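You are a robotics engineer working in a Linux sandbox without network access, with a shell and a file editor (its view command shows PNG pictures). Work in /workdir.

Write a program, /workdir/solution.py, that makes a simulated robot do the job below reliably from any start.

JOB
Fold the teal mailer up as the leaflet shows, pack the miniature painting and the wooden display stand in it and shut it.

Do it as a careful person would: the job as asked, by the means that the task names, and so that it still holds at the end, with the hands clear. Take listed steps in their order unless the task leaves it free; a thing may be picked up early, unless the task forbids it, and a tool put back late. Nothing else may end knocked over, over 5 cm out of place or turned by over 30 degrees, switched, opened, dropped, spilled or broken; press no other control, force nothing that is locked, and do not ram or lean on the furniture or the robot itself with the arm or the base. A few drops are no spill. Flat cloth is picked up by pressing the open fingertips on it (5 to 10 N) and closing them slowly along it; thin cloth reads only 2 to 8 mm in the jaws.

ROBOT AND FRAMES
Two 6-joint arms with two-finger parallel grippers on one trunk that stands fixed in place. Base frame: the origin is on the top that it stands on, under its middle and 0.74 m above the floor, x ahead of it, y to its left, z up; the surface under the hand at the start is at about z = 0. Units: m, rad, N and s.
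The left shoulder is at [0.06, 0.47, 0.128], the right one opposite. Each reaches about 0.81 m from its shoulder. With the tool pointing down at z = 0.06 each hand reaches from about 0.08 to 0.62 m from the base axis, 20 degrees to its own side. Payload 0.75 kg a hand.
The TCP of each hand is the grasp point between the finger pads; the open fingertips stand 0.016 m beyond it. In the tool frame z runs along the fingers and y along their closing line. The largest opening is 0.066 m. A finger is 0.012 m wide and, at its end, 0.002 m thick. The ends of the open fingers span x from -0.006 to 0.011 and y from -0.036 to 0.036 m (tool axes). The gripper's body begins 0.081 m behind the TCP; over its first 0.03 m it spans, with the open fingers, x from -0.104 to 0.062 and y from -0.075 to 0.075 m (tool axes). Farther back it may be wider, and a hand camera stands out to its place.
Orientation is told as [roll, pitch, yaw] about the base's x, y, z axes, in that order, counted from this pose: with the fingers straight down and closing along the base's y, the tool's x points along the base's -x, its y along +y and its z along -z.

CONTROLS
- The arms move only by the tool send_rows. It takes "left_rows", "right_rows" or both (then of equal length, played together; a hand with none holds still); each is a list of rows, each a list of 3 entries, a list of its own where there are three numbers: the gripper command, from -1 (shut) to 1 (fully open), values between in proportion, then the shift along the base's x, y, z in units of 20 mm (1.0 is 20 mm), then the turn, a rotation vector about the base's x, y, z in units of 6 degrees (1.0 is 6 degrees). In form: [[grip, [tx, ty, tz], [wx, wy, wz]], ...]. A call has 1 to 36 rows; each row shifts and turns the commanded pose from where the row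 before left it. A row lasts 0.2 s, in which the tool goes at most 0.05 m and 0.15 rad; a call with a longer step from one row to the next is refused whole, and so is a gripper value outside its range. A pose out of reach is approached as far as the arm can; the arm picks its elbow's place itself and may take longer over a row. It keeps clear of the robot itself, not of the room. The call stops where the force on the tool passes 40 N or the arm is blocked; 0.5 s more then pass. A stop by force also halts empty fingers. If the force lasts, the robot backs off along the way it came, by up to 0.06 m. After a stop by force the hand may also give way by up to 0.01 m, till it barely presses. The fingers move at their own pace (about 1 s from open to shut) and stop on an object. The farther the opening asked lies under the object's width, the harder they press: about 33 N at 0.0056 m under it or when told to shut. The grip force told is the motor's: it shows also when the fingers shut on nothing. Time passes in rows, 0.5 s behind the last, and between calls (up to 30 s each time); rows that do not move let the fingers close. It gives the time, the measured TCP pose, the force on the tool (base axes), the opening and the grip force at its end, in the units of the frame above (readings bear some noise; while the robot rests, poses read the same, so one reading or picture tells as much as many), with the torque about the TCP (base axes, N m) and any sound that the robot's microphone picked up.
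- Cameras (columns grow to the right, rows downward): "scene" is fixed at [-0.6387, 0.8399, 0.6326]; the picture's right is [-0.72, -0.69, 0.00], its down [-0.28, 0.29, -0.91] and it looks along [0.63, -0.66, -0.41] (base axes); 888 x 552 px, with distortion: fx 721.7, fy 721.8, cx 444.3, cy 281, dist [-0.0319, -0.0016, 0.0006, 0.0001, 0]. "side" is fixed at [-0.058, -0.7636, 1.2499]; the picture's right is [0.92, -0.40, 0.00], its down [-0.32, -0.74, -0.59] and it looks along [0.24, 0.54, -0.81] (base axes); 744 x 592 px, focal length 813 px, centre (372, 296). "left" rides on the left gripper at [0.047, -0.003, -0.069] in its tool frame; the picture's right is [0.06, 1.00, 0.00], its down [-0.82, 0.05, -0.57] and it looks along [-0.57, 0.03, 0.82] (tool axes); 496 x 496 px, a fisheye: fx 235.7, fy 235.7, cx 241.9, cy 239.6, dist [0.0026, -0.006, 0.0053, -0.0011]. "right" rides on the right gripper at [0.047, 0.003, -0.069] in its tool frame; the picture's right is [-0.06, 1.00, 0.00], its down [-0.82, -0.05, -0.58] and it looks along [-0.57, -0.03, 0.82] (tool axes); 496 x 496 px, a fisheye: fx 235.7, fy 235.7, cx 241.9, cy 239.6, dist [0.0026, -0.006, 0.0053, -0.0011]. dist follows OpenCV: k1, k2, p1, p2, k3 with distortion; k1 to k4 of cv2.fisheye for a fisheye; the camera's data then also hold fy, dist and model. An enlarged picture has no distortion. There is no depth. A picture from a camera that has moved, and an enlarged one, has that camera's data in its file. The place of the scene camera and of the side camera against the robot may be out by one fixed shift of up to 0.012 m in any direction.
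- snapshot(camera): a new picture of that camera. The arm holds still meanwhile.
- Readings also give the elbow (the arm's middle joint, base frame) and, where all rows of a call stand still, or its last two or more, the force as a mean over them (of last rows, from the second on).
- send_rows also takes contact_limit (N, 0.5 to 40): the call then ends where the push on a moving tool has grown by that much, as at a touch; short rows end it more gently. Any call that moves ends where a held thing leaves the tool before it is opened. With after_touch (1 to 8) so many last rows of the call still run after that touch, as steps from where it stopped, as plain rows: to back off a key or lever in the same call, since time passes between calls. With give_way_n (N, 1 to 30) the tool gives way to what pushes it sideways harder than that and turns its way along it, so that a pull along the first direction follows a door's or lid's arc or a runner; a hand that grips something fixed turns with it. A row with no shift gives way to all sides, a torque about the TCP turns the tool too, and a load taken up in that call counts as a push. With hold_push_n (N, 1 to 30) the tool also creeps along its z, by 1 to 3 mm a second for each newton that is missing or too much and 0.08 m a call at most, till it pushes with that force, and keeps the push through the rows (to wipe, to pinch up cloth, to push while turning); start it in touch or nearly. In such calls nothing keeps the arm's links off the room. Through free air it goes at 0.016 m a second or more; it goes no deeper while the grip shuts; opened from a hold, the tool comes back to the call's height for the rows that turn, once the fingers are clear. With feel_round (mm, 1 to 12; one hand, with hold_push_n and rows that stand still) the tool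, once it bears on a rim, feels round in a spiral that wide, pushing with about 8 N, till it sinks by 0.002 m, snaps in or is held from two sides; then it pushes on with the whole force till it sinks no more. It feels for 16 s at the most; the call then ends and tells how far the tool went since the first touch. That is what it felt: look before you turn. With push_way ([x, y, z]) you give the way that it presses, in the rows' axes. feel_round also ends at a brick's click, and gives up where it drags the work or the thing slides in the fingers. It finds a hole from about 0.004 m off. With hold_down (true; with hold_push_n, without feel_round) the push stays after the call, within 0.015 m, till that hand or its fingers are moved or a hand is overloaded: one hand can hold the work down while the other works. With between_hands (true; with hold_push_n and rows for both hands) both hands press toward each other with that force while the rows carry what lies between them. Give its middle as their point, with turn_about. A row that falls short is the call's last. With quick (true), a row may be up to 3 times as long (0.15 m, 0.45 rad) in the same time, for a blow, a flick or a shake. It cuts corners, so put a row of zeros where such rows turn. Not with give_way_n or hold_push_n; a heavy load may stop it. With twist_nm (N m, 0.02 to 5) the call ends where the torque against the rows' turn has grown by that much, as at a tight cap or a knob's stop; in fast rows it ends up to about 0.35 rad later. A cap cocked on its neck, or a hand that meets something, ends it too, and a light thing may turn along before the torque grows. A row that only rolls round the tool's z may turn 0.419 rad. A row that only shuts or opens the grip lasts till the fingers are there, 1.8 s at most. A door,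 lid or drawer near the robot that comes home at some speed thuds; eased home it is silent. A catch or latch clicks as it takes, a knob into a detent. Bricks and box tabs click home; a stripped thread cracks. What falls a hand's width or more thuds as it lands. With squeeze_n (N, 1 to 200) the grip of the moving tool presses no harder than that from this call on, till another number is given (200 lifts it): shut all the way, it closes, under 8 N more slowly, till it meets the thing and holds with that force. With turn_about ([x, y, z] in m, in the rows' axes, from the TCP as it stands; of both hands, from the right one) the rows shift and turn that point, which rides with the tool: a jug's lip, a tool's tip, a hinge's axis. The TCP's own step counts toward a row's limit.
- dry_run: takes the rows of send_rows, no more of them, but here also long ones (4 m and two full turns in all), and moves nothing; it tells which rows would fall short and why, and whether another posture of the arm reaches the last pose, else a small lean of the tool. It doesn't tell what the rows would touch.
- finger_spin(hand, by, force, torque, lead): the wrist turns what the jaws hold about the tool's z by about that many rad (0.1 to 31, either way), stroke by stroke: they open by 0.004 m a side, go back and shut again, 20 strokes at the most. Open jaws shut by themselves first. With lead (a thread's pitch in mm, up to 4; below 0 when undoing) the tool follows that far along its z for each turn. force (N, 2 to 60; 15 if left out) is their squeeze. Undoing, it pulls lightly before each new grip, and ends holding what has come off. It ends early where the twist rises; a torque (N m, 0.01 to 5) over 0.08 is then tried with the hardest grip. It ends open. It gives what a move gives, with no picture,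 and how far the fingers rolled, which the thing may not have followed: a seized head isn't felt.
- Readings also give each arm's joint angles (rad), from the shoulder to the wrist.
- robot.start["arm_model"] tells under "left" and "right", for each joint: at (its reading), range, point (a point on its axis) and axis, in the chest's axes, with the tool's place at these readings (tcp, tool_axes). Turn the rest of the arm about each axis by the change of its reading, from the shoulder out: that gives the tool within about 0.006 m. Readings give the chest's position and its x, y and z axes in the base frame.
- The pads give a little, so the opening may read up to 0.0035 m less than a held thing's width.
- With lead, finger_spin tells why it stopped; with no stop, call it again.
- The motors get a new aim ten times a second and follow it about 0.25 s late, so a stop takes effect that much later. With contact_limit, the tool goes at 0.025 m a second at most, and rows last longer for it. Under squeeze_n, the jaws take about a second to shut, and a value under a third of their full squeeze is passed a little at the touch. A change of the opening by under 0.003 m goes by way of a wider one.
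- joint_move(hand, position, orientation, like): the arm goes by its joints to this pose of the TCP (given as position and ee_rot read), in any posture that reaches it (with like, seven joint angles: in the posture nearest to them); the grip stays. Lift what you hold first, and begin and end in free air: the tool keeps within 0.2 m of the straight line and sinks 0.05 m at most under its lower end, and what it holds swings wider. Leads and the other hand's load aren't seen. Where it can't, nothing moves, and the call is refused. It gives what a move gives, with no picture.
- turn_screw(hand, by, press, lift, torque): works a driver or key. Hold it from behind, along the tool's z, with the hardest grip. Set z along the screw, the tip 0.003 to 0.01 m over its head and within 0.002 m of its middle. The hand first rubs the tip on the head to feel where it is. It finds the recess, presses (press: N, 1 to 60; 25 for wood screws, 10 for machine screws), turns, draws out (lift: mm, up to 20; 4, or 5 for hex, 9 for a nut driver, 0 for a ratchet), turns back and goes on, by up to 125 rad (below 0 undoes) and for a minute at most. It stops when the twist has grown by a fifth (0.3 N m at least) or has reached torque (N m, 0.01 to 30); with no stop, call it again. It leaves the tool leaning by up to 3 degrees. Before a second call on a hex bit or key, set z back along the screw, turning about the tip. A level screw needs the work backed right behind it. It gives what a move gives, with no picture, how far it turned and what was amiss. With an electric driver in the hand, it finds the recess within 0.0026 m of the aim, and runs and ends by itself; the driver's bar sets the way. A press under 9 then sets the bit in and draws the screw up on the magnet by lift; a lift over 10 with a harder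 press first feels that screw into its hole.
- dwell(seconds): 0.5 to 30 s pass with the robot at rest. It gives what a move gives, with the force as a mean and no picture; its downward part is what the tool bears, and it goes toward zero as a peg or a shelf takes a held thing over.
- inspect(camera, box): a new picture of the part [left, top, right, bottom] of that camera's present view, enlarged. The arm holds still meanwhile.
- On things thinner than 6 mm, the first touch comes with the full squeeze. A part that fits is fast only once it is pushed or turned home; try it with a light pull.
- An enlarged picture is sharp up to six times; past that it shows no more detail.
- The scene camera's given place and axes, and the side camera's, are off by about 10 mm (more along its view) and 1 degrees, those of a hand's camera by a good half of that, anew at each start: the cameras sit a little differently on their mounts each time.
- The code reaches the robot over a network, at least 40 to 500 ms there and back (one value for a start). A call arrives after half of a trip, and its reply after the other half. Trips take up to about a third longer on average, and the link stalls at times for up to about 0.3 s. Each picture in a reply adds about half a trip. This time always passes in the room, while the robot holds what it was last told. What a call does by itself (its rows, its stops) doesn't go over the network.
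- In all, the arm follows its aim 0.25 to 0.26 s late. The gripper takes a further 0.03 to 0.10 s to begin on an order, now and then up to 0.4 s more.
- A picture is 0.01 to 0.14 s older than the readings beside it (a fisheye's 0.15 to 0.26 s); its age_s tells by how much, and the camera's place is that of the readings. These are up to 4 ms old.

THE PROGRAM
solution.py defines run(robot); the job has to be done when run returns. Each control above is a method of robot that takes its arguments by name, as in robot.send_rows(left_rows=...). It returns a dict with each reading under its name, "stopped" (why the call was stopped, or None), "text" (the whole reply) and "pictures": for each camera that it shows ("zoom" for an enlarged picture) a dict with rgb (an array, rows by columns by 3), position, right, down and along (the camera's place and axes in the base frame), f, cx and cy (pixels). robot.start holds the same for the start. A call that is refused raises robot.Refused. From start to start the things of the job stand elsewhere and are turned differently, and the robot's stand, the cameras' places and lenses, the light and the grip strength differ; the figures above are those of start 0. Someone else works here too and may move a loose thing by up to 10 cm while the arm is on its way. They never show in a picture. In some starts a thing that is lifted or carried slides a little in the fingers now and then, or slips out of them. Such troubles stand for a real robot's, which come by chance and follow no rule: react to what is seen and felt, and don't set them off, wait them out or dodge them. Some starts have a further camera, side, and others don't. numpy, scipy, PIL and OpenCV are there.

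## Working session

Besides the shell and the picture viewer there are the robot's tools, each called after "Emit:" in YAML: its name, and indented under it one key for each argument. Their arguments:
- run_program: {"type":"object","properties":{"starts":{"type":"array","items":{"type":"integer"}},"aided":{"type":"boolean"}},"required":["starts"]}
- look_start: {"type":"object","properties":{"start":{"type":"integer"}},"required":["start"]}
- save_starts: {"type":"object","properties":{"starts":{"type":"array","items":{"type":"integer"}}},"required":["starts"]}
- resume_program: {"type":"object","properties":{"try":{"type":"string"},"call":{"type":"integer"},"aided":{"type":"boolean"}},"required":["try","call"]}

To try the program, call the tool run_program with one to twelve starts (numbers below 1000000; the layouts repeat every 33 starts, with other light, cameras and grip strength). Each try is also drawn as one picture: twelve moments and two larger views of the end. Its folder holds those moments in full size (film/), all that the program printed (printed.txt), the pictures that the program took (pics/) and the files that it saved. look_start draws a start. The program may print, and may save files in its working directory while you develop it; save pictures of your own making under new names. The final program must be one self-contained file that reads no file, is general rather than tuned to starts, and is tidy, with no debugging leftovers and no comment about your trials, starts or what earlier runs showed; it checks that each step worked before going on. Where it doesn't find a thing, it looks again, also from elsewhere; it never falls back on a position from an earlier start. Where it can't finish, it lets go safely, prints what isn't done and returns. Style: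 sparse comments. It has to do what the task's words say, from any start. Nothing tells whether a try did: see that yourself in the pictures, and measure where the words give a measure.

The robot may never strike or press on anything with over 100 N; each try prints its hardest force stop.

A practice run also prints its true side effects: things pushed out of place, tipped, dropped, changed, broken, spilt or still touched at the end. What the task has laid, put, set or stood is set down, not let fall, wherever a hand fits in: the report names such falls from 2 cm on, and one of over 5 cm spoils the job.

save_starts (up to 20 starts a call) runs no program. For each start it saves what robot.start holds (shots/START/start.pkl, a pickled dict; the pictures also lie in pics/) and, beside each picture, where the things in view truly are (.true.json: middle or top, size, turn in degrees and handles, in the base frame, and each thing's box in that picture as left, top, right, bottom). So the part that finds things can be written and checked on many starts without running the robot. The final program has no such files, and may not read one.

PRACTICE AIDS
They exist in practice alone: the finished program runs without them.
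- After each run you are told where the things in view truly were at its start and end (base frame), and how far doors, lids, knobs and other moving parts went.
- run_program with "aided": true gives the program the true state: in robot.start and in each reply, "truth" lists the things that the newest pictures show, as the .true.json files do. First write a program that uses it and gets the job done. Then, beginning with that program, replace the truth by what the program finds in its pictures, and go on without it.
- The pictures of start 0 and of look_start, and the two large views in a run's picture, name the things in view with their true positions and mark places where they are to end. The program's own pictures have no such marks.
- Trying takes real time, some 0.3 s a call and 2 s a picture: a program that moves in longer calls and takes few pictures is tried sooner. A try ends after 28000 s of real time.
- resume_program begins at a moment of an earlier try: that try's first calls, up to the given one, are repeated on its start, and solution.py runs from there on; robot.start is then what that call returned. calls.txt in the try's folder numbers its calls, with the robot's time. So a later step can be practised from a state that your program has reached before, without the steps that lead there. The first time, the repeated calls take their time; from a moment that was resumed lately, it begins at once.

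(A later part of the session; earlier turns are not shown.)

```bash
cd /workdir; cat job.py
```

```text
from core import *

U, V = np.eye(3)[:2]
KEPT = 0.57  # the share of a bend that a crease keeps
WORKPLACE, WORK_YAW = np.array([240., 14, 0]), -4
SURVEYS = [{1: (370, 360, -90), -1: (190, -330, 90)}, {1: (330, 400, 60), -1: (270, -390, -130)},
           {1: (150, 230, 0), -1: (130, -200, 0)}]


def above(goal, far):
    return goal._replace(p=goal.p + far * UP)


def grasp_at(place, half):
    return Goal(np.array([*place[:2], 4]), rz(place[2] + half) @ tool(12, 0, 180), 1)


def outline(item, place, margin=0):
    grid = np.linspace(-1, 1, 7)
    X = np.array([(a, b) for a in grid for b in grid]) * (np.array([item.length, item.width]) / 2 + margin)
    return X @ rz(place[2])[:2, :2].T + place[:2]


def back_off(goal, far, grip=None):
    return Goal(goal.p - far * goal.R[:, 2], goal.R, goal.grip if grip is None else grip)


class Job(Bench):
    def __init__(self, robot):
        super().__init__(robot)
        self.workplace, self.sights, self.views = WORKPLACE, {}, []
        self.places, self.blocks, self.packed = {}, np.zeros((0, 2)), {}

    def go(self, ways, **how):
        if not self.move(ways, **how):
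            raise Stuck('a hand was stopped on its way')

    def park(self, *sides):
        self.go({s: Goal(np.array([165., s * 255, 290]), tool(43, -68, 0, s), 1) for s in sides}, swing=True, free=True)

    def shifted(self, goal, *by):
        return goal._replace(p=goal.p + rz(self.yaw) @ by)

    def approach(self, goals, far=70, near=8, via=(0, 0, 0)):
        self.go({s: self.shifted(back_off(g, far), *via) for s, g in goals.items()}, swing=True, free=True)
        self.go({s: back_off(g, near) for s, g in goals.items()}, step=20, free=True)

    def leave(self, *sides, far=70, via=(0, 0, 0)):
        here = {s: Goal(*self.arms[s].goal) for s in sides}
        self.go({s: [g, self.shifted(back_off(g, far), *via)] for s, g in here.items()}, step=20)

    def press(self, goals, force):
        """Feels at what height the fingers bear and pushes down from there, well short of the robot's force stop."""
        self.go({s: [g, g._replace(push=-min(force, 12) * UP)] for s, g in goals.items()}, step=4)
        goals = {s: g._replace(p=g.p + UP * (self.arms[s].pose[0] - g.p)[2], push=-force * UP) for s, g in goals.items()}
        self.go(goals)
        over = {s: self.arms[s].force[2] - 27 for s in goals if self.arms[s].force[2] > 30}
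        if over:
            self.go({s: goals[s]._replace(push=(f - force) * UP) for s, f in over.items()})

    def hold(self, places, force=22, **way):
        """Presses the base down with shut fingers; places: side -> (u, v, R)."""
        goals = {s: self.at((u, v, 3 + 5.5 * abs(R[2, 0]) + 2.5 * abs(R[2, 1])), R, grip=-1) for s, (u, v, R) in places.items()}
        self.approach(goals, **way)
        self.press(goals, force)

    def on(self, name, angles, u, v, R, force=0, width=0, off=0):
        """The goal that has a fingertip push on the outer face of a panel."""
        Q, t = fold({**self.angles, **angles})[name][:2]
        n = Q[:, 2]
        off += 5.5 * abs(n @ R[:, 0]) + (0 if width else 2.5 * abs(n @ R[:, 1]))
        return self.at(Q @ (u, v, -off) + t, R, finger(R, -n, width), width / 33 - 1, force * n)

    def pry_wing(self):
        """Lifts the flat left wing between one fingertip at its cut edge and the other on the lid behind its crease."""
        arm, width, pivot = self.arms[1], 58, np.array([205, 91, 3.5])

        def goal(tilt, push=0, out=0, grip=None):
            R = axes(V * sn(tilt) - UP * cs(tilt), -U)
            p = pivot + out * V + UP * max(0, -width * sn(tilt) - 3)
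            return self.at(p, R, finger(R, -V, width), grip, -push * UP)
        self.approach({1: goal(-5.5, 0, 7, width / 33 - 1)}, 50, 5)
        idle = arm.moment
        self.go({1: [goal(-5.5, 0, 7), goal(-5.5, 6, 7)]}, step=3)
        pivot[2] += (arm.pose[0] - arm.goal[0])[2]
        self.go({1: [goal(-5.5, 0, 7), goal(-5.5, 1)]}, step=3)
        self.go({1: goal(-5, 20)})
        for tilt in np.arange(-4.4, 1, 0.6):
            self.go({1: goal(tilt, 21)})
            if (arm.moment - idle) @ rz(self.yaw) @ U < -0.35:
                break
        self.go({1: goal(tilt, 21, grip=45 / 33 - 1)}, squeeze_n=13)
        width = arm.width + 3
        self.go({1: [goal(a, 21) for a in np.linspace(tilt + 3, 43, 8)]}, step=3)
        self.wait(2)
        free = goal(43, grip=1)
        self.go({1: [free] * 3}, squeeze_n=200)
        self.go({1: Goal(free.p + 50 * UP, goal(20).R)}, step=12)
        self.angles['wing', 1] = 22

    def swing_lid(self, held, seconds):
        """Takes the left wing between the fingers and swings the lid and the back wall up by it."""
        wing, start = ('wing', 1), self.angles.get('back', 0)

        def goal(back, flap, r, force=0):
            R = rv([0, np.radians(6 - 0.47 * back), 0]) @ tool(46 + back / 6.5, -112 - back / 8, 90)
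            return self.on(wing, {'back': back, wing: flap}, 205, 97 + r, R, force, 24 + back / 8)
        self.approach({1: goal(start, 10, 62)}, near=0)
        self.go({1: [goal(start, 18, 42), goal(start, 30, 28, 1)]
                 + [goal(a, 36, 25, 2 + a / 60) for a in np.linspace(start + 5, held + 2, 8)]}, step=8)
        self.wait(seconds)
        self.angles['back'] = end = KEPT * held - 5
        self.angles[wing] = 27
        self.go({1: [goal(a, 20, 30) for a in np.linspace(held, end, 4)] + [goal(end, 10, 70)]}, step=12)
        self.leave(1)

    def lift_lid(self):
        u = np.clip(140 - self.centre[0], -25, 5)
        self.hold({-1: (u, 0, tool(8, 90, 0))}, 17)
        self.swing_lid(74 - u / 2, 4)
        self.leave(-1)

    def drag(self):
        """Slides the flat blank to the workplace under the fingertips of both hands."""
        places = {s: (0, s * 88, tool(10, -90, 90, s)) for s in HANDS}
        self.hold(places, 6)
        heights = {s: self.arms[s].goal[0][2] for s in HANDS}
        way = np.r_[self.workplace - self.centre, WORK_YAW - self.yaw]
        stages = int(max(np.linalg.norm(way[:3]), 1.5 * abs(way[3])) / 15) + 2
        for *centre, self.yaw in np.linspace([*self.centre, self.yaw], [*self.workplace, WORK_YAW], stages)[1:]:
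            self.centre = np.array(centre)
            for s in HANDS:
                heights[s] += np.clip((self.arms[s].force[2] - 10) / 8, -0.5, 3)
            goals = {s: self.at((u, v, heights[s]), R, push=-6 * UP) for s, (u, v, R) in places.items()}
            self.go(goals, step=6)
        self.go({s: g._replace(p=g.p + (g.p - self.arms[s].pose[0]) * [1, 1, 0]) for s, g in goals.items()}, step=6)
        self.leave(1, -1)

    def slide_box(self):
        """Takes the box by its front wall and brings it back to the workplace."""
        front = self.angles['front']
        self.approach({1: self.front_grip(1, front, 0)}, 60, 0)
        self.go({1: self.front_grip(1, front, -1)})
        self.centre, self.yaw = self.workplace, WORK_YAW
        self.go({1: self.front_grip(1, front, -1)}, step=6)
        self.let_go(1)

    def fold_back_wall(self, held=132):
        way = dict(far=12, via=(0, -25, 45))
        self.hold({-1: (-54, -50 - 0.6 * self.centre[1], tool(47, 19 - self.yaw, -96))}, 25, **way)
        self.swing_lid(held, 8)
        self.leave(-1, **way)

    def raise_front_wall(self, held=54):
        """The right hand rocks the blank up by its back wall, so that the left one can take the front wall by its edge."""
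        def wall(rock, a, grip=-1):
            (p, R), Q = self.local(*self.along('front', {'front': a}, -104, 66, (cs(35), -sn(35), 0), V, 0)[:2]), rv(V * np.radians(rock))
            return self.at(66.5 * U + Q @ (p - 66.5 * U), Q @ R, grip=grip)

        def back(a):
            return self.at((66.5 + 46 * cs(a), -45, 4.5 + 46 * sn(a)), tool(10, 90, 0), grip=-1)
        rock, start = 24, self.angles.get('front', 0) + 6
        self.approach({-1: back(self.angles['back'])})
        self.go({-1: back(max(0, self.angles['back'] - rock - 3))}, step=5)
        self.approach({1: wall(rock, start, 1)}, 60, 0)
        self.go({1: wall(rock, start)})
        self.leave(-1)
        self.go({1: [wall(rock * (1 - k), start + (held - start) * k ** 0.7) for k in np.linspace(0, 1, 7)]}, step=8)
        self.wait(2)
        self.go({1: [wall(0, 42), wall(0, 42, 0.3), wall(0, 42, 0.3)]})
        self.leave(1, far=50)
        self.angles['front'] = 25

    def fold_front_wall(self, held=146):
        self.hold({-1: (24, -30, tool(17, 80, 105))})

        def goal(a, force, r=54):
            k = np.clip((a - 90) / 60, 0, 1)
            return self.on('front', {'front': a}, -66.5 - r, 68, tool(50 - 20 * k, -45 - 15 * k, 8 - 12 * k), force)
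        start = self.angles['front']
        self.approach({1: goal(7, 0, 85)}, 50, 0)
        self.go({1: [goal(8, 0, 58)] + [goal(a, min(9, 2 + (a - start) / 8)) for a in np.linspace(start, 133, 10)]}, step=7)
        self.go({1: [goal(a, 9 + (a - 133) * 0.7) for a in np.linspace(133, held, 4)]}, step=4)
        self.settle({1: goal(held, 20)})
        self.wait(8)
        self.angles.update({'front': KEPT * held + 4, ('frontear', 1): -28, ('frontear', -1): -28})
        self.go({1: [goal(a, max(0, (a - KEPT * held) / 5)) for a in np.linspace(held, KEPT * held - 10, 5)]}, step=10)
        self.leave(1, -1)

    def fold_ears(self, s, held=134):
        self.hold_front(-s, 85)
        for name, end, poses in ((('backear', s), 1, [(53, -103, 5), (54, -78, 20)]), (('frontear', s), -1, [(41, -90, 5), (40, -100, 5)])):
            def goal(a, force, off=0):
                R = tool(*np.add(poses[0], np.subtract(poses[1], poses[0]) * max(a, 0) / 140), s)
                return self.on(name, {name: a}, end * 102, s * 155, R, force, off=off)
            start = self.angles.get(name, 0)
            if start > 76:
                continue
            self.approach({s: goal(start, 0, 12)}, near=0)
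            self.go({s: [goal(a, min(2.5, (a - start) / 15)) for a in np.linspace(start, held, 10)]}, step=9)
            self.settle({s: goal(held, 2.5)})
            self.wait(6)
            self.angles[name] = KEPT * held
            self.go({s: [goal(a, 0) for a in np.linspace(held, KEPT * held - 15, 4)]}, step=12)
            self.leave(s, far=80)
        self.angles['back'] -= 3
        self.let_go(-s)

    def let_go(self, s, grip=0.1, far=75):
        p, R = self.arms[s].goal
        self.go({s: [Goal(p, R, grip)] * 3 + [back_off(Goal(p, R), far)]}, step=20)

    def across(self, name, angles, u, v, R, grip, push=0):
        """The goal that has the fingertips on both faces of a panel, with the tool as near to R as that allows."""
        Q, t = fold({**self.angles, **angles})[name][:2]
        n = Q[:, 2]
        R = axes(R[:, 2] - n * (n @ R[:, 2]), R[:, 0] - n * (n @ R[:, 0]))
        return self.at(Q @ (u, v, HALF) + t, R, grip=grip, push=-push * UP)

    def raise_side(self, s):
        """The far hand tilts the blank by its front wall, so that the near one gets a finger under the side flap."""
        def wall(a, grip, push=0):
            return self.across('front', {'front': a}, -112, -35 * s, tool(14, 90, 0, s), grip, push)

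        def flap(a, r, z=0):
            R = tool(46, -90 + a / 9, 90, s)
            return self.at((-25, s * (108.3 + r * cs(a)), r * sn(a) + z), R, finger(R, s * V, 40), 40 / 33 - 1)
        front = self.angles['front']
        self.go({-s: back_off(wall(front, 0), 50), s: flap(0, 148, 50)}, swing=True, free=True)
        self.go({-s: wall(front, 0), s: flap(0, 148, 5)}, step=20, free=True)
        self.go({-s: wall(front, -1)})
        self.go({-s: self.shifted(wall(front, -1), 0, 0, 28)}, step=10)
        self.go({s: flap(0, 119, 5)}, step=10)
        self.go({-s: [wall(front, -1), wall(88, -1, 18)]}, step=8)
        self.go({s: [flap(a, 116) for a in np.linspace(15, 88, 6)]}, step=9)
        self.wait(4)
        self.go({s: [flap(70, 116), flap(45, 116), flap(33, 116), flap(28, 160)]}, step=14)
        self.let_go(-s)
        self.angles.update({'front': 86, ('outer', s): 44})

    def straddle(self, s, outer, top, inner, r, lean, force=0, gap=0, off=0):
        """One fingertip on the inner wall's outer face, r from its crease, and the other outside the outer wall."""
        Q, t = fold({('outer', s): outer, ('top', s): top, ('inner', s): inner})['inner', s][:2]
        p, R = Q @ (0, s * (178 + r), -off - 1) + t, rv([0, -0.22, 0]) @ tool(lean, -90, -90, s)
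        width = np.clip((110 + gap + 58 * cs(outer) - s * p[1]) / cs(lean), 0, 62)
        return self.at(p, R, finger(R, -s * V, width + 4 * (top + inner < 85)), width / 33 - 1, force * Q[:, 2])

    def front_grip(self, side, front, grip):
        return self.across('front', {'front': front}, -112, 62 * side, tool(36, -90, 0, side), grip)

    def hold_front(self, side, front=88):
        """Takes the front wall between the fingers, upright, and presses the box down by it."""
        self.approach({side: self.front_grip(side, self.angles['front'], 0)}, 60, 0)
        self.go({side: self.front_grip(side, self.angles['front'], -1)})
        self.press({side: self.front_grip(side, front, -1)}, 20)
        self.angles['front'] = front

    def hold_lid(self, side):
        """Takes the lid by its side and presses the box down by it; gives the goal that stands the back wall upright."""
        def lid(a, grip=-1):
            bend = self.angles.get('lid', 0) + (a - back) / 4
            return self.along('lid', {'back': a, 'lid': bend}, 165, 82 * side, (-cs(72), -side * sn(72), 0), -U, grip)
        back = self.angles['back']
        self.approach({side: lid(back, 0.2)}, 85, 0)
        self.go({side: lid(back)})
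        self.go({side: lid(max(back, 76))}, step=6)
        self.press({side: lid(max(back, 76))}, 12)
        return self.shifted(lid(89), 0, 0, (self.arms[side].goal[0] - lid(max(back, 76)).p)[2])._replace(push=-16 * UP)

    def roll_side(self, s):
        """Rolls the top and the inner wall over the ears."""
        def roll(*way):
            self.go({s: [self.straddle(s, *w) for w in way]}, step=6)

        def push(a):
            R = rv([0, -0.22, 0]) @ tool(21, -90, -90, s)
            return self.at((0, s * (111 + 63 * cs(a)), 63 * sn(a) - 4 - (a - outer) / 6), R, finger(R, s * V, 52), 52 / 33 - 1)
        outer, top, inner = (self.angles.get((name, s), 0) for name in ('outer', 'top', 'inner'))
        upright = self.hold_front(-s) if self.angles.get(('outer', -s), 0) > 80 else self.hold_lid(-s)
        if top + inner < 60:
            self.approach({s: self.straddle(s, outer - 4, top, inner, 58, 16, 0, 60, 22)}, 10, 0, (0, 20 * s, 0))
            roll((outer, top, inner, 56, 16, 1, 60, 4), (60, top + 3, inner + 3, 52, 16, 2, 60, 2), (78, top + 5, inner + 5, 46, 16, 2, 60),
                 (89, top + 10, 9, 40, 16, 3, 60))
        else:
            self.approach({s: push(outer - 6)}, 50, 0)
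            self.go({s: [push(a) for a in np.linspace(outer, 90, 5)]}, step=6)
        if upright:
            self.go({-s: upright}, step=5)
< truncated lines 289-391 >
..., 42, 6, 0, 2))
        self.angles['back'] = 89
        steer((12, 98, 42, 3, 0, 3), (25, 106, 42, 1, 0, 3), (40, 106, 42, 0, 0, 3))
        if start < 30:
            self.go({1: [self.shifted(front, -15, 90, 40), self.shifted(back, 45, 95, 35), self.shifted(back, 45, 35, 25)]}, free=True)
            self.go({1: back}, step=20)
        steer((55, 110, 41, 0, 0, 4), (66, 110, 40, 0, 0, 4))
        steer((73, 108, 36, 0, 0, 4))
        steer((79, 104, 22, 0, 0, 3))
        steer((85, 97, 8, 0, 2, 1))
        self.go({-1: [home(72, 4), home(68, 10)]}, step=4)
        self.wait(5)
        self.angles.update(back=91, lid=90, tuck=90)
        self.go({-1: home(80, 0)}, step=4)
        self.leave(1, -1)

    def press_lid(self):
        def goal(z, push=0):
            return self.at((-44, 0, z), tool(20, -90, 0), grip=-1, push=-push * UP)
        self.approach({1: goal(66 + 115 * cs(self.angles['lid']))}, 50, 12)
        self.go({1: [goal(72, 3), goal(68, 6)]}, step=4)
        self.go({1: goal(67, 10)})
        self.wait(5)
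        self.angles.update(lid=90, tuck=90)
        self.go({1: goal(80)}, step=4)
        self.leave(1)

    def reachable(self, s, grasp):
        arm = copy.deepcopy(self.arms[s])
        grasp = grasp._replace(p=grasp.p + 5 * unit((arm.points[0] - grasp.p) * [1, 1, 0]))
        try:
            rows = [arm.row(*r) for r in arm.plan([above(grasp, 70)], 50, True)]
            rows += [arm.row(*r) for r in arm.plan([grasp], 35, False)]
            return 'fall short' not in self.robot.dry_run(**{arm.name + '_rows': rows})['text']
        except (Stuck, self.robot.Refused):
            return False

    def choose_grasp(self, s, place):
        """A grasp that the arm can take there, if it can with the long side of the hand away from the mailer."""
        grasps = sorted((grasp_at(place, half) for half in (0, 180)),
                        key=lambda g: g.R[1, 0] * s + 0.2 * abs(self.arms[s].posture(g.p, g.R)[5]))
        return next((grasp for grasp in grasps if self.reachable(s, grasp)), None)

    def survey(self, *items):
        """Looks over the table from one place after another till the items show in full."""
        views = list(self.views)
        for poses in SURVEYS:
            self.go({s: Goal(np.array([x, y, 250.]), tool(0, toward, 0), 1) for s, (x, y, toward) in poses.items()}, swing=True, free=True)
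            views = self.snap(*HANDS) + views
            found = {item: Plan(views, (300, 0), (360, 600), 3, item.z).find(item) for item in ITEMS}
            if all(found[item][1] > 0.6 for item in items):
                break
        self.places = {item: place for item, (place, share) in found.items() if share > 0.35}
        self.blocks = Plan(views, (300, 0), (360, 600), 3, 8).blocks()
        for item in items:
            if item not in self.places:
                raise Stuck(f'the {item.name} is nowhere to be seen')

    def spot(self, item, s, near):
        place, share = Plan(self.snap(s), near, (90, 90), 1, item.z).find(item)
        if share < 0.5 or np.linalg.norm((place - near)[:2]) > 35:
            raise Stuck(f'the {item.name} is not where it was')
        return place

    def pick(self, item, s, grasp):
        arm, place = self.arms[s], self.places[item]
        for height in (110, 60):
            self.go({s: above(grasp, height)}, swing=True, free=True)
            now = self.spot(item, s, place)
            grasp = Goal(grasp.p + [*(now - place)[:2], 0], rz((now[2] - place[2] + 90) % 180 - 90) @ grasp.R, 1)
            place = now
        self.go({s: above(grasp, 24)}, step=20, free=True)
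        self.move({s: grasp}, step=8)
        if arm.pose[0][2] > 13:
            raise Stuck(f'the fingers came down on the {item.name}')
        self.move({s: Goal(*arm.goal, -1)})
        if abs(arm.width + 1.5 - item.width) > 5:
            raise Stuck(f'the fingers missed the {item.name}')
        grasp = Goal(*arm.pose)
        self.carrying = item, s, grasp
        self.go({s: above(grasp, 28)}, step=10)
        return grasp

    def put(self, item, s, goal):
        self.go({s: above(goal, 14)}, step=15, free=True)
        if self.arms[s].width < item.width - 8:
            raise Stuck(f'the {item.name} slipped out')
        self.move({s: [goal, goal._replace(push=-3 * UP)]}, step=4)
        self.carrying = None
        self.go({s: [Goal(*self.arms[s].goal, min(1, (item.width + 14) / 33 - 1))] * 4})
        self.go({s: [above(goal, 70), above(goal, 95)._replace(grip=1)]}, step=25)

    def in_the_way(self, item, place, margin=10):
        """Whether the item lies where the blank will slide or the hands will work."""
        X = outline(item, place, margin)
        for *centre, yaw in np.linspace([*self.centre[:2], self.yaw], [*self.workplace[:2], WORK_YAW], 6)[1:]:
            u, v = ((X - centre) @ rz(yaw)[:2, :2]).T
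            if ((abs(u) < 62) & (abs(v) < 243) | (abs(u) < 125) & (abs(v) < 168)).any():
                return True
        return ((abs(u + 25) < 25) & (abs(v) < 298) | (abs(u + 170) < 70) & (abs(v - 25) < 160)).any()

    def free_places(self, item, s, turns, margin):
        """Places within the hand's easy reach that are clear of the mailer and the other things, the nearest first."""
        start = self.places[item]
        others = np.vstack([self.blocks] + [outline(i, p) for i, p in self.places.items() if i is not item])

        def free(place):
            X = (outline(item, place, 20) - self.centre[:2]) @ rz(self.yaw)[:2, :2]
            return 205 < np.hypot(*(place[:2] - self.arms[s].points[0, :2])) < 400 and not self.in_the_way(item, place, margin) and \
                (panel_at(X) < 0).all() and np.linalg.norm(others - place[:2], axis=1).min(initial=99) > 70
        spots = [np.array([x, s * y, a]) for x in range(40, 420 if s > 0 else 320, 30) for y in range(250, 500, 30) for a in turns]
        return sorted(filter(free, spots), key=lambda p: np.hypot(*(p - start)[:2]) + 0.3 * abs((p[2] - start[2] + 90) % 180 - 90))

    def set_aside(self, item, s, grasp):
        """Carries the item, low over the table, to a free place."""
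        for spot in self.free_places(item, s, (0, 45, 90, 135), 25)[:25]:
            turn = rz((spot[2] - self.places[item][2] + 90) % 180 - 90)
            if self.reachable(s, Goal(np.array([*spot[:2], 4]), turn @ grasp.R)):
                grasp = self.pick(item, s, grasp)
                goal = Goal(np.array([*spot[:2], grasp.p[2]]), turn @ grasp.R)
                self.go({s: above(goal, 28)}, step=20)
                return self.put(item, s, goal)
        raise Stuck(f'there is no free place for the {item.name}')

    def draw_out(self, item, s):
        """Slides an item that lies too near the shoulder for a grasp to a free place, under the fingertips."""
        place, spots = self.places[item], self.free_places(item, s, self.places[item][2:], 15)
        if not spots:
            raise Stuck(f'there is no free place for the {item.name}')
        x, y = self.arms[s].points[0, :2] - place[:2]
        goal = Goal(np.array([*place[:2], 14]), tool(20, np.degrees(np.arctan2(y, x)), 180), 1)
        self.go({s: above(goal, 90)}, swing=True, free=True)
        goal = Goal(np.array([*self.spot(item, s, place)[:2], 14]), goal.R, -1)
        self.go({s: [above(goal, 70), above(goal, 12)]}, step=15, free=True)
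        self.press({s: goal}, 7)
        p, R = self.arms[s].goal
        self.go({s: Goal(np.array([*spots[0][:2] + 8 * unit(spots[0][:2] - p[:2]), p[2]]), R, push=-7 * UP)}, step=5)
        self.leave(s)

    def clear_away(self):
        """Chooses a workplace clear of the blocks and moves the next item that would be in the way there."""
        self.survey(*ITEMS)
        for shift in range(0, 50, 5):
            self.workplace = WORKPLACE + shift * V
            if (panel_at((self.blocks - self.workplace[:2] + [-8, 10]) @ rz(WORK_YAW)[:2, :2])[self.blocks[:, 0] < 380] < 0).all():
                break
        for item, place in self.places.items():
            s = 1 if place[1] > 0 else -1
            grasp = self.choose_grasp(s, place)
            if not grasp or self.in_the_way(item, place):
                self.park(-s)
                return self.set_aside(item, s, grasp) if grasp else self.draw_out(item, s)
        self.cleared = True

    def pack(self, item):
        def over(v, z):
            return self.at((0, v, z), tool(12, 0, 180))

        def in_box(place):
            return (place[:2] - self.centre[:2]) @ rz(self.yaw)[:2, :2]
        self.survey(item)
        place = self.places[item]
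        s = 1 if in_box(place)[1] > 0 else -1
        if np.abs(in_box(place) / [60, 95]).max() > 1:
            self.park(-s)
            grasp = self.choose_grasp(s, place)
            if not grasp:
                return self.draw_out(item, s)
            grasp = self.pick(item, s, grasp)
            stage, v = over(s * 300, 45), -35 * np.sign(sum(self.packed.values()) or -s)
            self.go({s: Goal(stage.p, grasp.R)}, step=30)
            self.go({s: stage}, swing=True, free=True)
            self.go({s: [over(s * 190, 45), over(s * 160, 95), over(v, 95)]}, step=25, free=True)
            self.put(item, s, over(v, grasp.p[2] + 3))
            place = self.spot(item, s, np.r_[over(v, 0).p[:2], 0])
            self.go({s: over(s * 220, 130)})
        self.packed[item] = in_box(place)[1]

    def retreat(self):
        """Sets down what is carried, lets go of the mailer and draws both hands back."""
        for arm in self.arms.values():
            arm.halt()
        if self.carrying:
            item, s, grasp = self.carrying
            self.carrying, (p, R) = None, self.arms[s].goal
            if self.arms[s].width > item.width - 8:
                self.go({s: [Goal(np.r_[p[:2], 100], R), Goal(np.r_[grasp.p[:2], 100], R)]})
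                self.go({s: above(grasp, 60)}, swing=True, free=True)
                self.put(item, s, grasp)
        for s, arm in self.arms.items():
            if arm.goal[0][2] < 240:
                loose = Goal(*arm.goal, min(1, arm.width / 33 - 0.3))
                self.move({s: [loose] * 3}, squeeze_n=200)
                self.move({s: back_off(loose, 100 if arm.goal[0][2] < 160 else 60)}, step=20)

    def find_blank(self):
        views = [View(self.robot.start['pictures'][name]) for name in HANDS.values()]
        for _ in range(2):
            blank, share = search(views, search(views, Mailer((220, 0, 0), 0, {}), 180, 72, 20)[0], 40, 16, 10)
            self.centre, self.yaw = blank.centre, blank.yaw
            if share > 0.2 and self.calibrate():
                break
            self.park(1, -1)
            views = self.snap(*HANDS)
        else:
            raise Stuck('the mailer is nowhere to be seen')
        self.park(1, -1)
        views = self.snap(*HANDS)
        blank = track(views, [self.mailer], [])
        blank = self.mailer if np.linalg.norm(blank.centre - self.centre) < 10 and abs(blank.yaw - self.yaw) < 3 else blank
        for s, view in zip(HANDS, views):
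            p, R = view.p, view.R
            fit([view], blank, RIGID, (2, 1), (10, 6, 4, 3))
            self.sights[s] = view.p - p, view.R @ R.T
        self.centre, self.yaw, self.views = blank.centre, blank.yaw, views

    def look(self, before, loose):
        """Parks the hands and measures where the mailer stands and how far it is folded."""
        self.park(1, -1)
        self.views = self.snap(*HANDS)
        for view, (shift, turn) in zip(self.views, self.sights.values()):
            view.p, view.R = view.p + shift, turn @ view.R
        mailer = track(self.views, [self.mailer, before], loose)
        if match(self.views, mailer) < 0.65:
            mailer = track(self.views, [mailer, self.mailer, before], [h for h in NAMES[1:] if h in loose or h[0] not in ('top', 'inner')])
        if match(self.views, mailer) < 0.45:
            raise Stuck('the mailer does not look as it should')
        self.centre, self.yaw, self.angles = mailer.centre, mailer.yaw, mailer.angles

    def attempt(self, act, loose=()):
        before = self.mailer
        try:
            act()
        except Stuck as trouble:
            print(trouble)
            self.retreat()
        self.look(before, loose)

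    def astray(self, far, turn):
        return np.linalg.norm(self.centre - self.workplace) > far or abs(self.yaw - WORK_YAW) > turn

    def achieve(self, what, act, done, loose=(), tries=4):
        for _ in range(tries):
            if done():
                return
            if self.angles.get('front', 0) > 70 and self.angles.get('lid', 0) < 20 and self.astray(26, 10):
                self.attempt(self.slide_box)
            self.attempt(act, loose)
        if not done():
            raise Stuck(f'it did not work to {what}')

    def bend(self, what, act, least, *hinges, also=()):
        self.achieve(what, act, lambda: min(self.angles.get(h, 0) for h in hinges) > least, hinges + also)

    def work(self):
        self.cleared = False
        self.find_blank()
        self.achieve('clear the workplace', self.clear_away, lambda: self.cleared, tries=7)
        self.bend('pry up the left wing', self.pry_wing, 14, ('wing', 1))
        self.bend('lift the lid', self.lift_lid, 18, 'back', also=(('wing', 1),))
        for _ in range(3):
            if self.astray(14, 6):
                self.attempt(self.drag)
        self.bend('raise the front wall', self.raise_front_wall, 14, 'front')
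        self.bend('fold up the back wall', self.fold_back_wall, 60, 'back')
        self.bend('fold up the front wall', self.fold_front_wall, 74, 'front', also=(('frontear', 1), ('frontear', -1)))
        for s, side in HANDS.items():
            self.bend(f'fold in the {side} ears', lambda: self.fold_ears(s), 71, ('frontear', s), ('backear', s))
        for s, side in HANDS.items():
            self.bend(f'raise the {side} wall', lambda: self.raise_side(s), 30, ('outer', s))
            self.bend(f'lock the {side} wall', lambda: self.roll_side(s), 83, ('outer', s), also=(('top', s), ('inner', s)))
        for item in ITEMS:
            self.achieve(f'pack the {item.name}', lambda: self.pack(item), lambda: item in self.packed, tries=6)
        self.bend('bend the wings', self.bend_wings, 40, ('wing', 1), ('wing', -1))
        self.bend('bend the tuck', self.bend_tuck, 40, 'tuck')
        for s in (-1, 1):
            self.bend(f'crease the {HANDS[s]} wing', lambda: self.pinch_wing(s), 81, ('wing', s))
        self.achieve('shut the lid', lambda: self.press_lid() if self.angles['lid'] > 68 else self.shut_lid(),
                     lambda: self.angles['lid'] + self.angles['back'] > 176 and self.angles['tuck'] > 78, ('lid', 'tuck'), 5)


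def run(robot):
    job = Job(robot)
    try:
        job.work()
    except (Stuck, robot.Refused) as trouble:
        print(f'Not done: {trouble}.')
        with suppress(Stuck, robot.Refused):
            job.retreat()
            job.park(1, -1)
```

```bash
cd /workdir; cat core.py; cat tips.py
```

```text
from vis import *
from tips import *
import re
from scipy.optimize import least_squares

HANDS = {1: 'left', -1: 'right'}
JOINTS = [0, 1, 3, 4, 5, 6]
TIP = np.array([4, 0, 15.5])
TIP_CORNERS = np.array([(9, -1, 15.1), (-1.1, -1, 15.2), (9, 1, 15.1), (-1.1, 1, 15.2)])
STICTION = np.array([2.7, 3.7, 6.3, 1.8, 3, 1.5]) * 1e-3
STIFFNESS = np.array([80, 280, 250, 80, 180, 40])
Goal = namedtuple('Goal', 'p R grip push', defaults=(None, (0, 0, 0)))


class Stuck(Exception):
    pass


def axes(z, x):
    z = unit(z)
    x = unit(np.array(x, float) - z * (z @ x))
    return np.array([x, np.cross(z, x), z]).T


def tool(lean, toward, roll, side=1):
    """Points lean degrees off straight down, toward an azimuth; roll 0 has the camera underneath; side mirrors."""
    return rz(side * toward) @ rv([0, -np.radians(lean), 0]) @ rz(side * roll) @ np.diag([-1., 1, -1])


def finger(R, way, width=66):
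    """The tip of the finger that lies that way, in the tool's frame."""
    return np.array([0, np.sign(R[:, 1] @ way) * width / 2, 0])


class Arm:
    """Kinematics of the fingertips' middle; offset turns joint readings into true angles."""

    def __init__(self, start, side):
        self.side, self.name = side, HANDS[side]
        model = start['arm_model'][self.name]
        C, c = np.array(start['chest axes']).T, np.array(start['chest position'])
        self.zero, self.range = np.array(model['at'])[JOINTS], np.array(model['range'])[JOINTS]
        self.limits = self.range.T + [[0.07], [-0.07]]
        self.limits[0, [2, 4]] = 0.33, 0.14  # clear of the straight elbow and the straight wrist
        self.points = 1000 * (np.array(model['point'])[JOINTS] @ C.T + c)
        self.axes = np.array([unit(C @ a) for a in np.array(model['axis'])[JOINTS]])
        self.skews = [np.cross(np.eye(3), a) for a in self.axes]
        self.tool = Rotation.from_matrix(C @ np.array(model['tool_axes']).T).as_matrix()
        self.tip = 1000 * (C @ model['tcp'] + c) + self.tool @ TIP
        self.offset, self.heading, self.grip = np.zeros(6), np.zeros(6), 1.
        self.read(start)
        self.halt()
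        self.sent = self.fk(self.lead(self.q))
        p, R = self.told
        view = View(start['pictures'][self.name])
        self.mount = self.given_mount = ((view.p - p) @ R, R.T @ view.R)

    def read(self, reply):
        R = Rotation.from_euler('xyz', reply[self.name + '_ee_rot']).as_matrix() @ np.diag([-1., 1, -1])
        self.told = (1000 * np.array(reply[self.name + '_position']) + R @ TIP, R)
        self.q = self.ik(*self.told, np.array(reply[self.name + '_joint angles'])[JOINTS], False)
        self.width = 1000 * reply[self.name + '_gripper_width']
        self.force, self.moment = np.array(reply[self.name + '_force']), np.array(reply[self.name + '_moment'])

    def halt(self):
        self.sent, self.aim = self.told, self.q.copy()
        self.drift, self.push, self.extra = np.zeros(6), np.zeros(3), np.zeros(3)

    def links(self, q):
        R, t, P, A = np.eye(3), np.zeros(3), np.zeros((6, 3)), np.zeros((6, 3))
        for j, (K, d) in enumerate(zip(self.skews, q - self.zero)):
            P[j], A[j] = R @ self.points[j] + t, R @ self.axes[j]
            R = R @ (np.eye(3) + np.sin(d) * K + (1 - np.cos(d)) * K @ K)
            t = P[j] - R @ self.points[j]
        return R @ self.tip + t, R @ self.tool, P, A

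    def fk(self, q):
        return self.links(q)[:2]

    def ik(self, p, R, q, bounded=True, most=9):
        """Where a joint comes to its end or has turned by most, the tip keeps its place and the tool's direction gives."""
        q = np.array(q, float)
        low, high = self.limits + self.offset if bounded else (-9, 9)
        low, high = np.clip(low, q - most, q + most), np.clip(high, q - most, q + most)
        for _ in range(40):
            q = np.clip(q, low, high)
            a, Q, P, A = self.links(q)
            e, J = np.r_[p - a, 20 * lg(R @ Q.T)], np.c_[np.cross(A, a - P), 20 * A].T
            for _ in range(2):
                d = np.linalg.solve(J.T @ J + 0.01 * np.eye(6), J.T @ e)
                J[:, (q <= low) & (d < 0) | (q >= high) & (d > 0)] = 0
            if np.abs(d).max() < 2e-5:
                break
            q += d * min(1, 0.4 / np.abs(d).max())
        return np.clip(q, low, high)

    def posture(self, p, R):
        d = p - self.points[0]
        q = self.ik(p, R, [self.axes[0, 2] * np.arctan2(d[1], d[0]), 0.2, 1.2, 0, 1.4, 0], False)
        if q[4] < 0:
            q[3:] = q[3] + np.pi, -q[4], q[5] + np.pi
        return self.ik(p, R, (q + np.pi) % (2 * np.pi) - np.pi)

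    def reaches(self, p, R, q):
        a, A = self.fk(q)
        return np.linalg.norm(a - p) < 3 and np.linalg.norm(lg(A @ R.T)) < 0.3

    @property
    def pose(self):
        return self.fk(self.q + self.offset)

    @property
    def goal(self):
        return self.fk(self.aim + self.offset)

    def camera(self, q=None):
        p, R = self.fk((self.q if q is None else q) + self.offset)
        return p + R @ self.mount[0], R @ self.mount[1]

    def plan(self, way, step, swing):
        """Joint angles, grip and push, row by row: along straight lines, or with swing by the joints."""
        q, grip, push, out = self.aim + self.offset, self.grip, self.push, []
        for goal in way:
            p1, R1, grip1, push1 = Goal(*goal)
            p0, R0 = self.fk(q)
            w, grip1 = lg(R1 @ R0.T), grip if grip1 is None else grip1
            n = max(np.linalg.norm(p1 - p0) / step, np.linalg.norm(w) / 0.12, np.linalg.norm(push1 - push) / 6, 1e-3)
            if swing:
                q0, q1 = q, self.posture(p1, R1)
                n = max(n, np.abs(q1 - q0).max() / 0.25)
                path = [self.fk(q0 + (q1 - q0) * s) for s in np.linspace(0, 1, 13)]
                for (a, A), (b, B) in zip(path, path[1:]):
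                    n = max(n, 12 * np.linalg.norm(b - a) / 42, 12 * np.linalg.norm(lg(B @ A.T)) / 0.13)
            for s in np.linspace(0, 1, int(np.ceil(n)) + 1)[1:]:
                for _ in range(20):
                    last, q = q, q0 + (q1 - q0) * s if swing else self.ik(p0 + (p1 - p0) * s, rv(w * s) @ R0, q, most=0.26)
                    out.append((q - self.offset, grip + (grip1 - grip) * s, push + (push1 - push) * s))
                    if np.abs(q - last).max() < 0.255:
                        break
            grip, push = out[-1][1:]
            if not self.reaches(p1, R1, q):
                raise Stuck(f'the {self.name} hand does not reach {p1.round()}')
        return out

    def lead(self, q):
        """The angles to ask for so that the soft joints come to rest at q despite weight, friction and the push."""
        tip, _, P, A = self.links(q)
        load = np.zeros(6)
        for j, masses in ((1, [(1, P[2]), (0.6, P[4]), (0.5, tip)]), (2, [(0.6, P[4]), (0.5, tip)])):
            load[j] = sum(m * np.cross(UP, c - P[j]) @ A[j] for m, c in masses) / 1000
        give = np.cross(A, tip - P) @ self.push / 1000 / STIFFNESS
        return q - 0.023 * load + give + self.heading * (STICTION + [0, 0.0134 * abs(load[1]), 0, 0, 0, 0])

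    def learn(self, most):
        (p, R), (a, A) = self.told, self.fk(self.aim)
        if np.linalg.norm(p - a) < most:
            self.drift += np.r_[p - a, 0.5 * lg(R @ A.T)]

    def row(self, q, grip, push):
        self.heading = np.clip(self.heading + (q - self.aim) / 0.002, -1, 1)
        self.aim, self.grip, self.push = q, grip, push
        (p0, R0), (p1, R1) = self.sent, self.fk(self.lead(q))
        p1, R1 = p1 + self.extra - self.drift[:3], rv(-self.drift[3:]) @ R1
        d, w = p1 - R1 @ TIP - p0 + R0 @ TIP, lg(R1 @ R0.T)
        k = min(1, 49 / (np.linalg.norm(d) + 1e-9), 0.148 / (np.linalg.norm(w) + 1e-9))
        R1 = rv(k * w) @ R0
        self.sent = (p0 + k * d + (R1 - R0) @ TIP, R1)
        return [float(np.clip(grip, -1, 1)), (k * d / 20).tolist(), (np.degrees(k * w) / 6).tolist()]


class Bench:
    def __init__(self, robot):
        self.robot = robot
        self.arms = {side: Arm(robot.start, side) for side in HANDS}
        self.centre, self.yaw, self.angles = np.zeros(3), 0., {}
        self.said, self.carrying = '', None

    @property
    def mailer(self):
        return Mailer(self.centre, self.yaw, self.angles)

    def take(self, reply):
        for arm in self.arms.values():
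            if arm.name + '_position' in reply:
                arm.read(reply)
        return reply

    def move(self, ways, step=35, swing=False, free=False, keep=False, **limits):
        """ways: side -> poses. free: the hands end in the air, so what they lack there is sag."""
        plans = {s: self.arms[s].plan(way if isinstance(way, list) else [way], step, swing) for s, way in ways.items()}
        n = max(map(len, plans.values()), default=0)
        for s in () if keep else plans:
            self.arms[s].extra = np.zeros(3)
        i = 0
        while i < n:
            rows = {HANDS[s] + '_rows': [self.arms[s].row(*plan[min(k, len(plan) - 1)]) for k in range(i, min(i + 36, n))]
                    for s, plan in plans.items()}
            reply = self.take(self.robot.send_rows(**rows, **limits))
            self.said = reply['text']
            brushed = not self.carrying and re.search(r'in row (\d+).*held thing left', reply['stopped'] or '')
            i += int(brushed[1]) if brushed else 36
            if reply['stopped'] or 'out of reach' in self.said:
                for s in plans:
                    self.arms[s].halt()
                if not brushed:
                    return False
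        for s in plans if free else ():
            self.arms[s].learn(np.inf if swing else 8)
        return True

    def settle(self, goals, tries=3, within=1.2):
        """Adds to the commands what the loaded hands still lack; the next move begins without it again."""
        for _ in range(tries):
            lack = {s: self.arms[s].goal[0] - self.arms[s].pose[0] for s in goals}
            if max(map(np.linalg.norm, lack.values())) < within:
                break
            for s, d in lack.items():
                self.arms[s].extra += d * min(1, 8 / np.linalg.norm(d))
            if not self.move(goals, keep=True):
                return False
        return True

    def at(self, p, R, shift=(0, 0, 0), grip=None, push=(0, 0, 0)):
        """The hand's pose that puts the point shift of the tool at p, with R, both in the mailer's frame."""
        M = rz(self.yaw)
        return Goal(self.centre + M @ (np.array(p, float) - R @ shift), M @ R, grip, M @ push)

    def local(self, p, R):
        M = rz(self.yaw)
        return (p - self.centre) @ M, M.T @ R

    def wait(self, seconds):
        self.take(self.robot.dwell(seconds=seconds))

    def snap(self, *sides):
        self.wait(0.5)
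        views = [View(self.robot.snapshot(camera=HANDS[s])['pictures'][HANDS[s]]) for s in sides]
        for s, view in zip(sides, views):
            view.p, view.R = self.arms[s].camera()
        return views

    def calibrate(self):
        """Finds the joints' offsets, the hand cameras' mounts and the blank's place from views of the blank."""
        shots, corners, x = [], {}, np.zeros(27)
        centre, yaw = self.centre.copy(), self.yaw
        scale = np.r_[30, 30, 10, np.tile(np.r_[np.radians([1, 1, 1, 3, 3, 3]), 6, 3, 6, np.radians([0.7] * 3)], 2)]

        def misfit(x):
            y = x * scale
            self.centre, self.yaw = centre + [*y[:2], 0], yaw + y[2]
            for arm, z in zip(self.arms.values(), y[3:].reshape(2, 12)):
                arm.offset = z[:6]
                arm.mount = (arm.given_mount[0] + z[6:9], rv(z[9:]) @ arm.given_mount[1])
            out = [x]
            for arm, q, _, (seen, Seen), weight in shots:
                p, R = self.local(*arm.camera(q))
                out.append(weight @ np.r_[seen - p, np.degrees(lg(Seen @ R.T))])
            for arm, (view, px) in corners.items():
                tips = TIP_CORNERS * [1, 33, 1] - TIP
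                out.append((view.project((tips - arm.mount[0]) @ arm.mount[1]) - px).ravel() / 0.6)
            return np.concatenate(out)
        flat = Mailer(0 * UP, 0, {})
        for k, (u, v, z, lean, turn) in enumerate([(110, 150, 130, (0, -0.2), 20), (40, 170, 50, (0.1, -0.7), 70),
                                                   (130, 130, 70, (0.3, -0.3), -40), (40, 130, 40, (-0.2, 0), 0),
                                                   (80, 130, 60, (0.3, -0.4), 110)]):
            self.move({s: self.at((u, s * v, z), axes((lean[0], s * lean[1], -1), (-cs(turn), -s * sn(turn), 0)))
                       for s in HANDS}, swing=True, free=True)
            for arm, view in zip(self.arms.values(), self.snap(*HANDS)):
                blank = search([view], self.mailer, 50, 12, 10)[0] if k < 2 else self.mailer
                view.p, view.R = (view.p - blank.centre) @ rz(blank.yaw), rz(-blank.yaw) @ view.R
                cov = fit([view], flat, RIGID, (10, 4), (20, 16, 10, 6, 4, 3))[1][-6:, -6:]
                if match([view], flat) > 0.6:
                    cov += np.diag(np.repeat([0.4, 0.12], 3) ** 2)
                    shots.append((arm, arm.q, view, (view.p, view.R), np.linalg.cholesky(np.linalg.inv(cov)).T))
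                views = [shot[2] for shot in shots if shot[0] is arm]
                if len(views) > 3:
                    corners[arm] = (view, tip_corners(views))
            x = least_squares(misfit, x, loss='soft_l1', f_scale=2).x
            self.cal = misfit(x)
        return len(corners) == 2
from vis import *
def tip_corners(views):
    """The two corners of each open fingertip in a hand camera's pictures: left pair, then right pair."""
    light = np.percentile([v.light for v in views], 80, axis=0).astype(np.float32)
    x0, y0 = (views[0].c - [200, 130]).astype(int)
    fine = cv2.resize(light[y0:y0 + 220, x0:x0 + 400], None, fx=4, fy=4, interpolation=cv2.INTER_CUBIC)
    level = (np.percentile(fine, 15) + cv2.dilate(fine, np.ones((25, 25)))) / 2
    dark = cv2.morphologyEx((fine < np.minimum(level, 100)).astype(np.uint8), cv2.MORPH_OPEN, np.ones((5, 5)))
    out = []
    for side, half in ((1, dark[:, :800]), (-1, dark[:, :799:-1])):
        loops = cv2.findContours(np.ascontiguousarray(half), cv2.RETR_EXTERNAL, cv2.CHAIN_APPROX_NONE)[0]
        c = max(loops, key=cv2.contourArea)[:, 0].astype(float)
        c = np.roll(c, -np.argmax(c @ [0.8, -1]), 0)
        dist = np.linalg.norm(c - c[0], axis=1) / 4
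        lines = []
        for way, near, far in ((1, 4, 22), (-1, 4, 14), (-1, 28, 46)):
            d = dist[::way]
            q = c[::way][np.argmax(d > near):np.argmax(d > far)]
            n = np.linalg.svd(q - q.mean(0), full_matrices=False)[2][1]
            lines.append([*n, -n @ q.mean(0)])
        for a, b in zip(lines, lines[1:]):
            x, y, w = np.cross(a, b)
            out.append([x0 - 0.375 + (x / w if side > 0 else 1599 - x / w) / 4, y0 - 0.375 + y / w / 4])
    return np.array(out)
```

```bash
cd /workdir; sed -n 286,400p job.py
```

```text
            self.go({s: [push(a) for a in np.linspace(outer, 90, 5)]}, step=6)
        if upright:
            self.go({-s: upright}, step=5)
        if top + inner < 60:
            roll((90, max(36, top + 15), 13, 38, 16, 4, 20))
            roll((90, 60, 12, 37, 16, 3, 4))
        roll((90, 85, 12, 35, 13, 3))
        roll((90, 104, 12, 34, 8, 3))
        self.wait(4)
        roll((90, 102, 30, 38, 3, 3), (90, 100, 45, 46, 0, 2))
        roll((90, 99, 58, 54, 0, 2))
        self.lock_side(s)
        self.angles.update({'back': 88, ('outer', s): 90, ('top', s): 81, ('inner', s): 98, ('frontear', s): 90, ('backear', s): 90})
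        self.let_go(-s, far=120 if upright else 85)

    def lock_side(self, s):
        """Pinches the inner wall's foot over the slots and eases off, so that its tabs drop in."""
        def pinch(width, z=14, down=0):
            R = rv([0, -0.22, 0]) @ tool(0, -90, -90, s)
            return self.at((0, s * (110 - max(width, 10) / 2), z), R, grip=width / 33 - 1, push=-down * UP)
        self.go({s: [pinch(w) for w in (26, 22, 18, 14, 10, 5, 0, 0, 0)]})
        self.go({s: [pinch(6.5)] * 3 + [pinch(6.5, 13, 20)] * 3})
        self.go({s: [pinch(7.5, 13, 10), pinch(9.6, 13), pinch(9.6, 13), pinch(13), pinch(13)]})
        self.let_go(s, -0.1, 80)

    def along(self, name, angles, u, v, way, camera, grip):
        """The goal that takes a panel with the tool in its plane; way and camera are given on the flat blank."""
        Q, t = fold({**self.angles, **angles})[name][:2]
        return self.at(Q @ (u, v, HALF) + t, Q @ axes(way, camera), grip=grip)

    def bend_wings(self, held=94, lean=50):
        """Both hands turn a wing each, so that their twists on the lid cancel."""
        def goals(share, grip, end=held):
            return {s: self.along(('wing', s), {('wing', s): start[s] + (end - start[s]) * share}, 208, s * 120,
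                                  (-cs(lean), -s * sn(lean), 0), -U, grip) for s in HANDS}

        def turn(shares):
            self.go({s: [goals(k, -1)[s] for k in shares] for s in HANDS}, step=8)
        start = {s: self.angles.get(('wing', s), 0) for s in HANDS}
        self.approach(goals(0, 0.3), 75, 0)
        self.go(goals(0, -1))
        turn(np.linspace(0, 1, 9))
        self.wait(3)
        turn(np.linspace(1, 0.55, 4))
        self.go({s: [Goal(*self.arms[s].goal, 0.3)] * 3 for s in HANDS})
        self.leave(1, -1)
        self.angles.update({('wing', s): KEPT * held for s in HANDS})

    def pinch_wing(self, s, lean=68):
        """One finger sweeps the wing round while the other passes behind the lid; then the jaws crease it."""
        Q, t = fold(self.angles)['lid'][:2]

        def goals(*way):
            return [self.at(Q @ (208, s * v, width / 2 - 3) + t, Q @ axes((-cs(lean), -s * sn(lean), 0), -U), grip=width / 33 - 1)
                    for v, width in way]
        self.hold_front(-s)
        self.approach({s: goals((140, 37))[0]}, 40, 0)
        self.go({s: goals((120, 37), (98, 43), (78, 37), (68, 28), (66, 18))}, step=7)
        self.go({s: goals(*[(66, 9)] * 6, *[(66, w) for w in (20, 32, 44, 56, 66, 66, 66)])})
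        self.go({s: goals((165, 66))}, step=15)
        self.angles['wing', s] = 89
        self.let_go(-s)

    def bend_tuck(self, held=105, lean=32):
        def goal(a, grip=-1):
            return self.along('tuck', {'tuck': a}, 281, -66, (-cs(lean), sn(lean), 0), -U, grip)
        start = self.angles.get('tuck', 0)
        self.hold_front(1)
        self.approach({-1: goal(start, 0.3)}, 65, 0)
        self.go({-1: goal(start)})
        self.go({-1: [goal(a) for a in np.linspace(start, held, 9)]}, step=8)
        self.wait(2)
        self.go({-1: [goal(a) for a in np.linspace(held, 0.54 * held, 4)]}, step=8)
        self.angles['tuck'] = 0.54 * held
        self.let_go(-1, 0.3)
        self.let_go(1)

    def corner(self, lid, tuck, r, pitch, gap=0, off=0, force=0):
        """One fingertip on the tuck, r from its crease, and the other over the lid."""
        placed = fold({**self.angles, 'lid': lid, 'tuck': tuck})
        (Q, t), (L, l) = placed['tuck'][:2], placed['lid'][:2]
        p, R = Q @ (259.1 + r, 10, -off - 1) + t, rv([0, -np.radians(pitch), 0]) @ tool(25, -90, 0, -1)
        across = R[:, 1] * np.sign(R[0, 1])
        width = np.clip(((p - l) @ L[:, 2] + 1 + gap) / max(0.05, -across @ L[:, 2]), 0, 66)
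        return self.at(p, R, finger(R, -U, width), width / 33 - 1, force * Q[:, 2])

    def shut_lid(self):
        """The right hand steers the corner of lid and tuck in; the left one backs the box, first in front, then behind."""
        def steer(*way):
            self.go({-1: [corner(*w) for w in way]}, step=6)

        def corner(lid, tuck, r, *more):
            lid = max(lid, start)
            return self.corner(lid, tuck, r, np.interp(lid, (6, 25, 40, 55, 66, 73, 79, 85), (-20, -10, 3, 17, 26, 26, 18, 7)), *more)

        def home(z, push):
            R = rv(V * np.radians(14)) @ tool(25, -90, 0, -1)
            return self.at((-28, 10, z), R, finger(R, U, 46), 46 / 33 - 1, -push * UP)
        front, back = self.at((-75, 62, 28), tool(60, -62, 0), grip=-1), self.at((76.5, 58, 42), tool(65, -132, 20), grip=-1)
        start, tuck = self.angles.get('lid', 0), self.angles['tuck']
        if start < 30:
            self.approach({1: front}, 70, 0, (-10, 0, 0))
        else:
            self.approach({1: back}, 60, 0, (10, 0, 0))
        self.approach({-1: corner(0, tuck, 42, 12, 8)}, 50, 0)
        steer((0, tuck, 42, 10), (6, 80, 42, 6, 0, 2))
        self.angles['back'] = 89
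        steer((12, 98, 42, 3, 0, 3), (25, 106, 42, 1, 0, 3), (40, 106, 42, 0, 0, 3))
        if start < 30:
            self.go({1: [self.shifted(front, -15, 90, 40), self.shifted(back, 45, 95, 35), self.shifted(back, 45, 35, 25)]}, free=True)
            self.go({1: back}, step=20)
        steer((55, 110, 41, 0, 0, 4), (66, 110, 40, 0, 0, 4))
        steer((73, 108, 36, 0, 0, 4))
        steer((79, 104, 22, 0, 0, 3))
        steer((85, 97, 8, 0, 2, 1))
```

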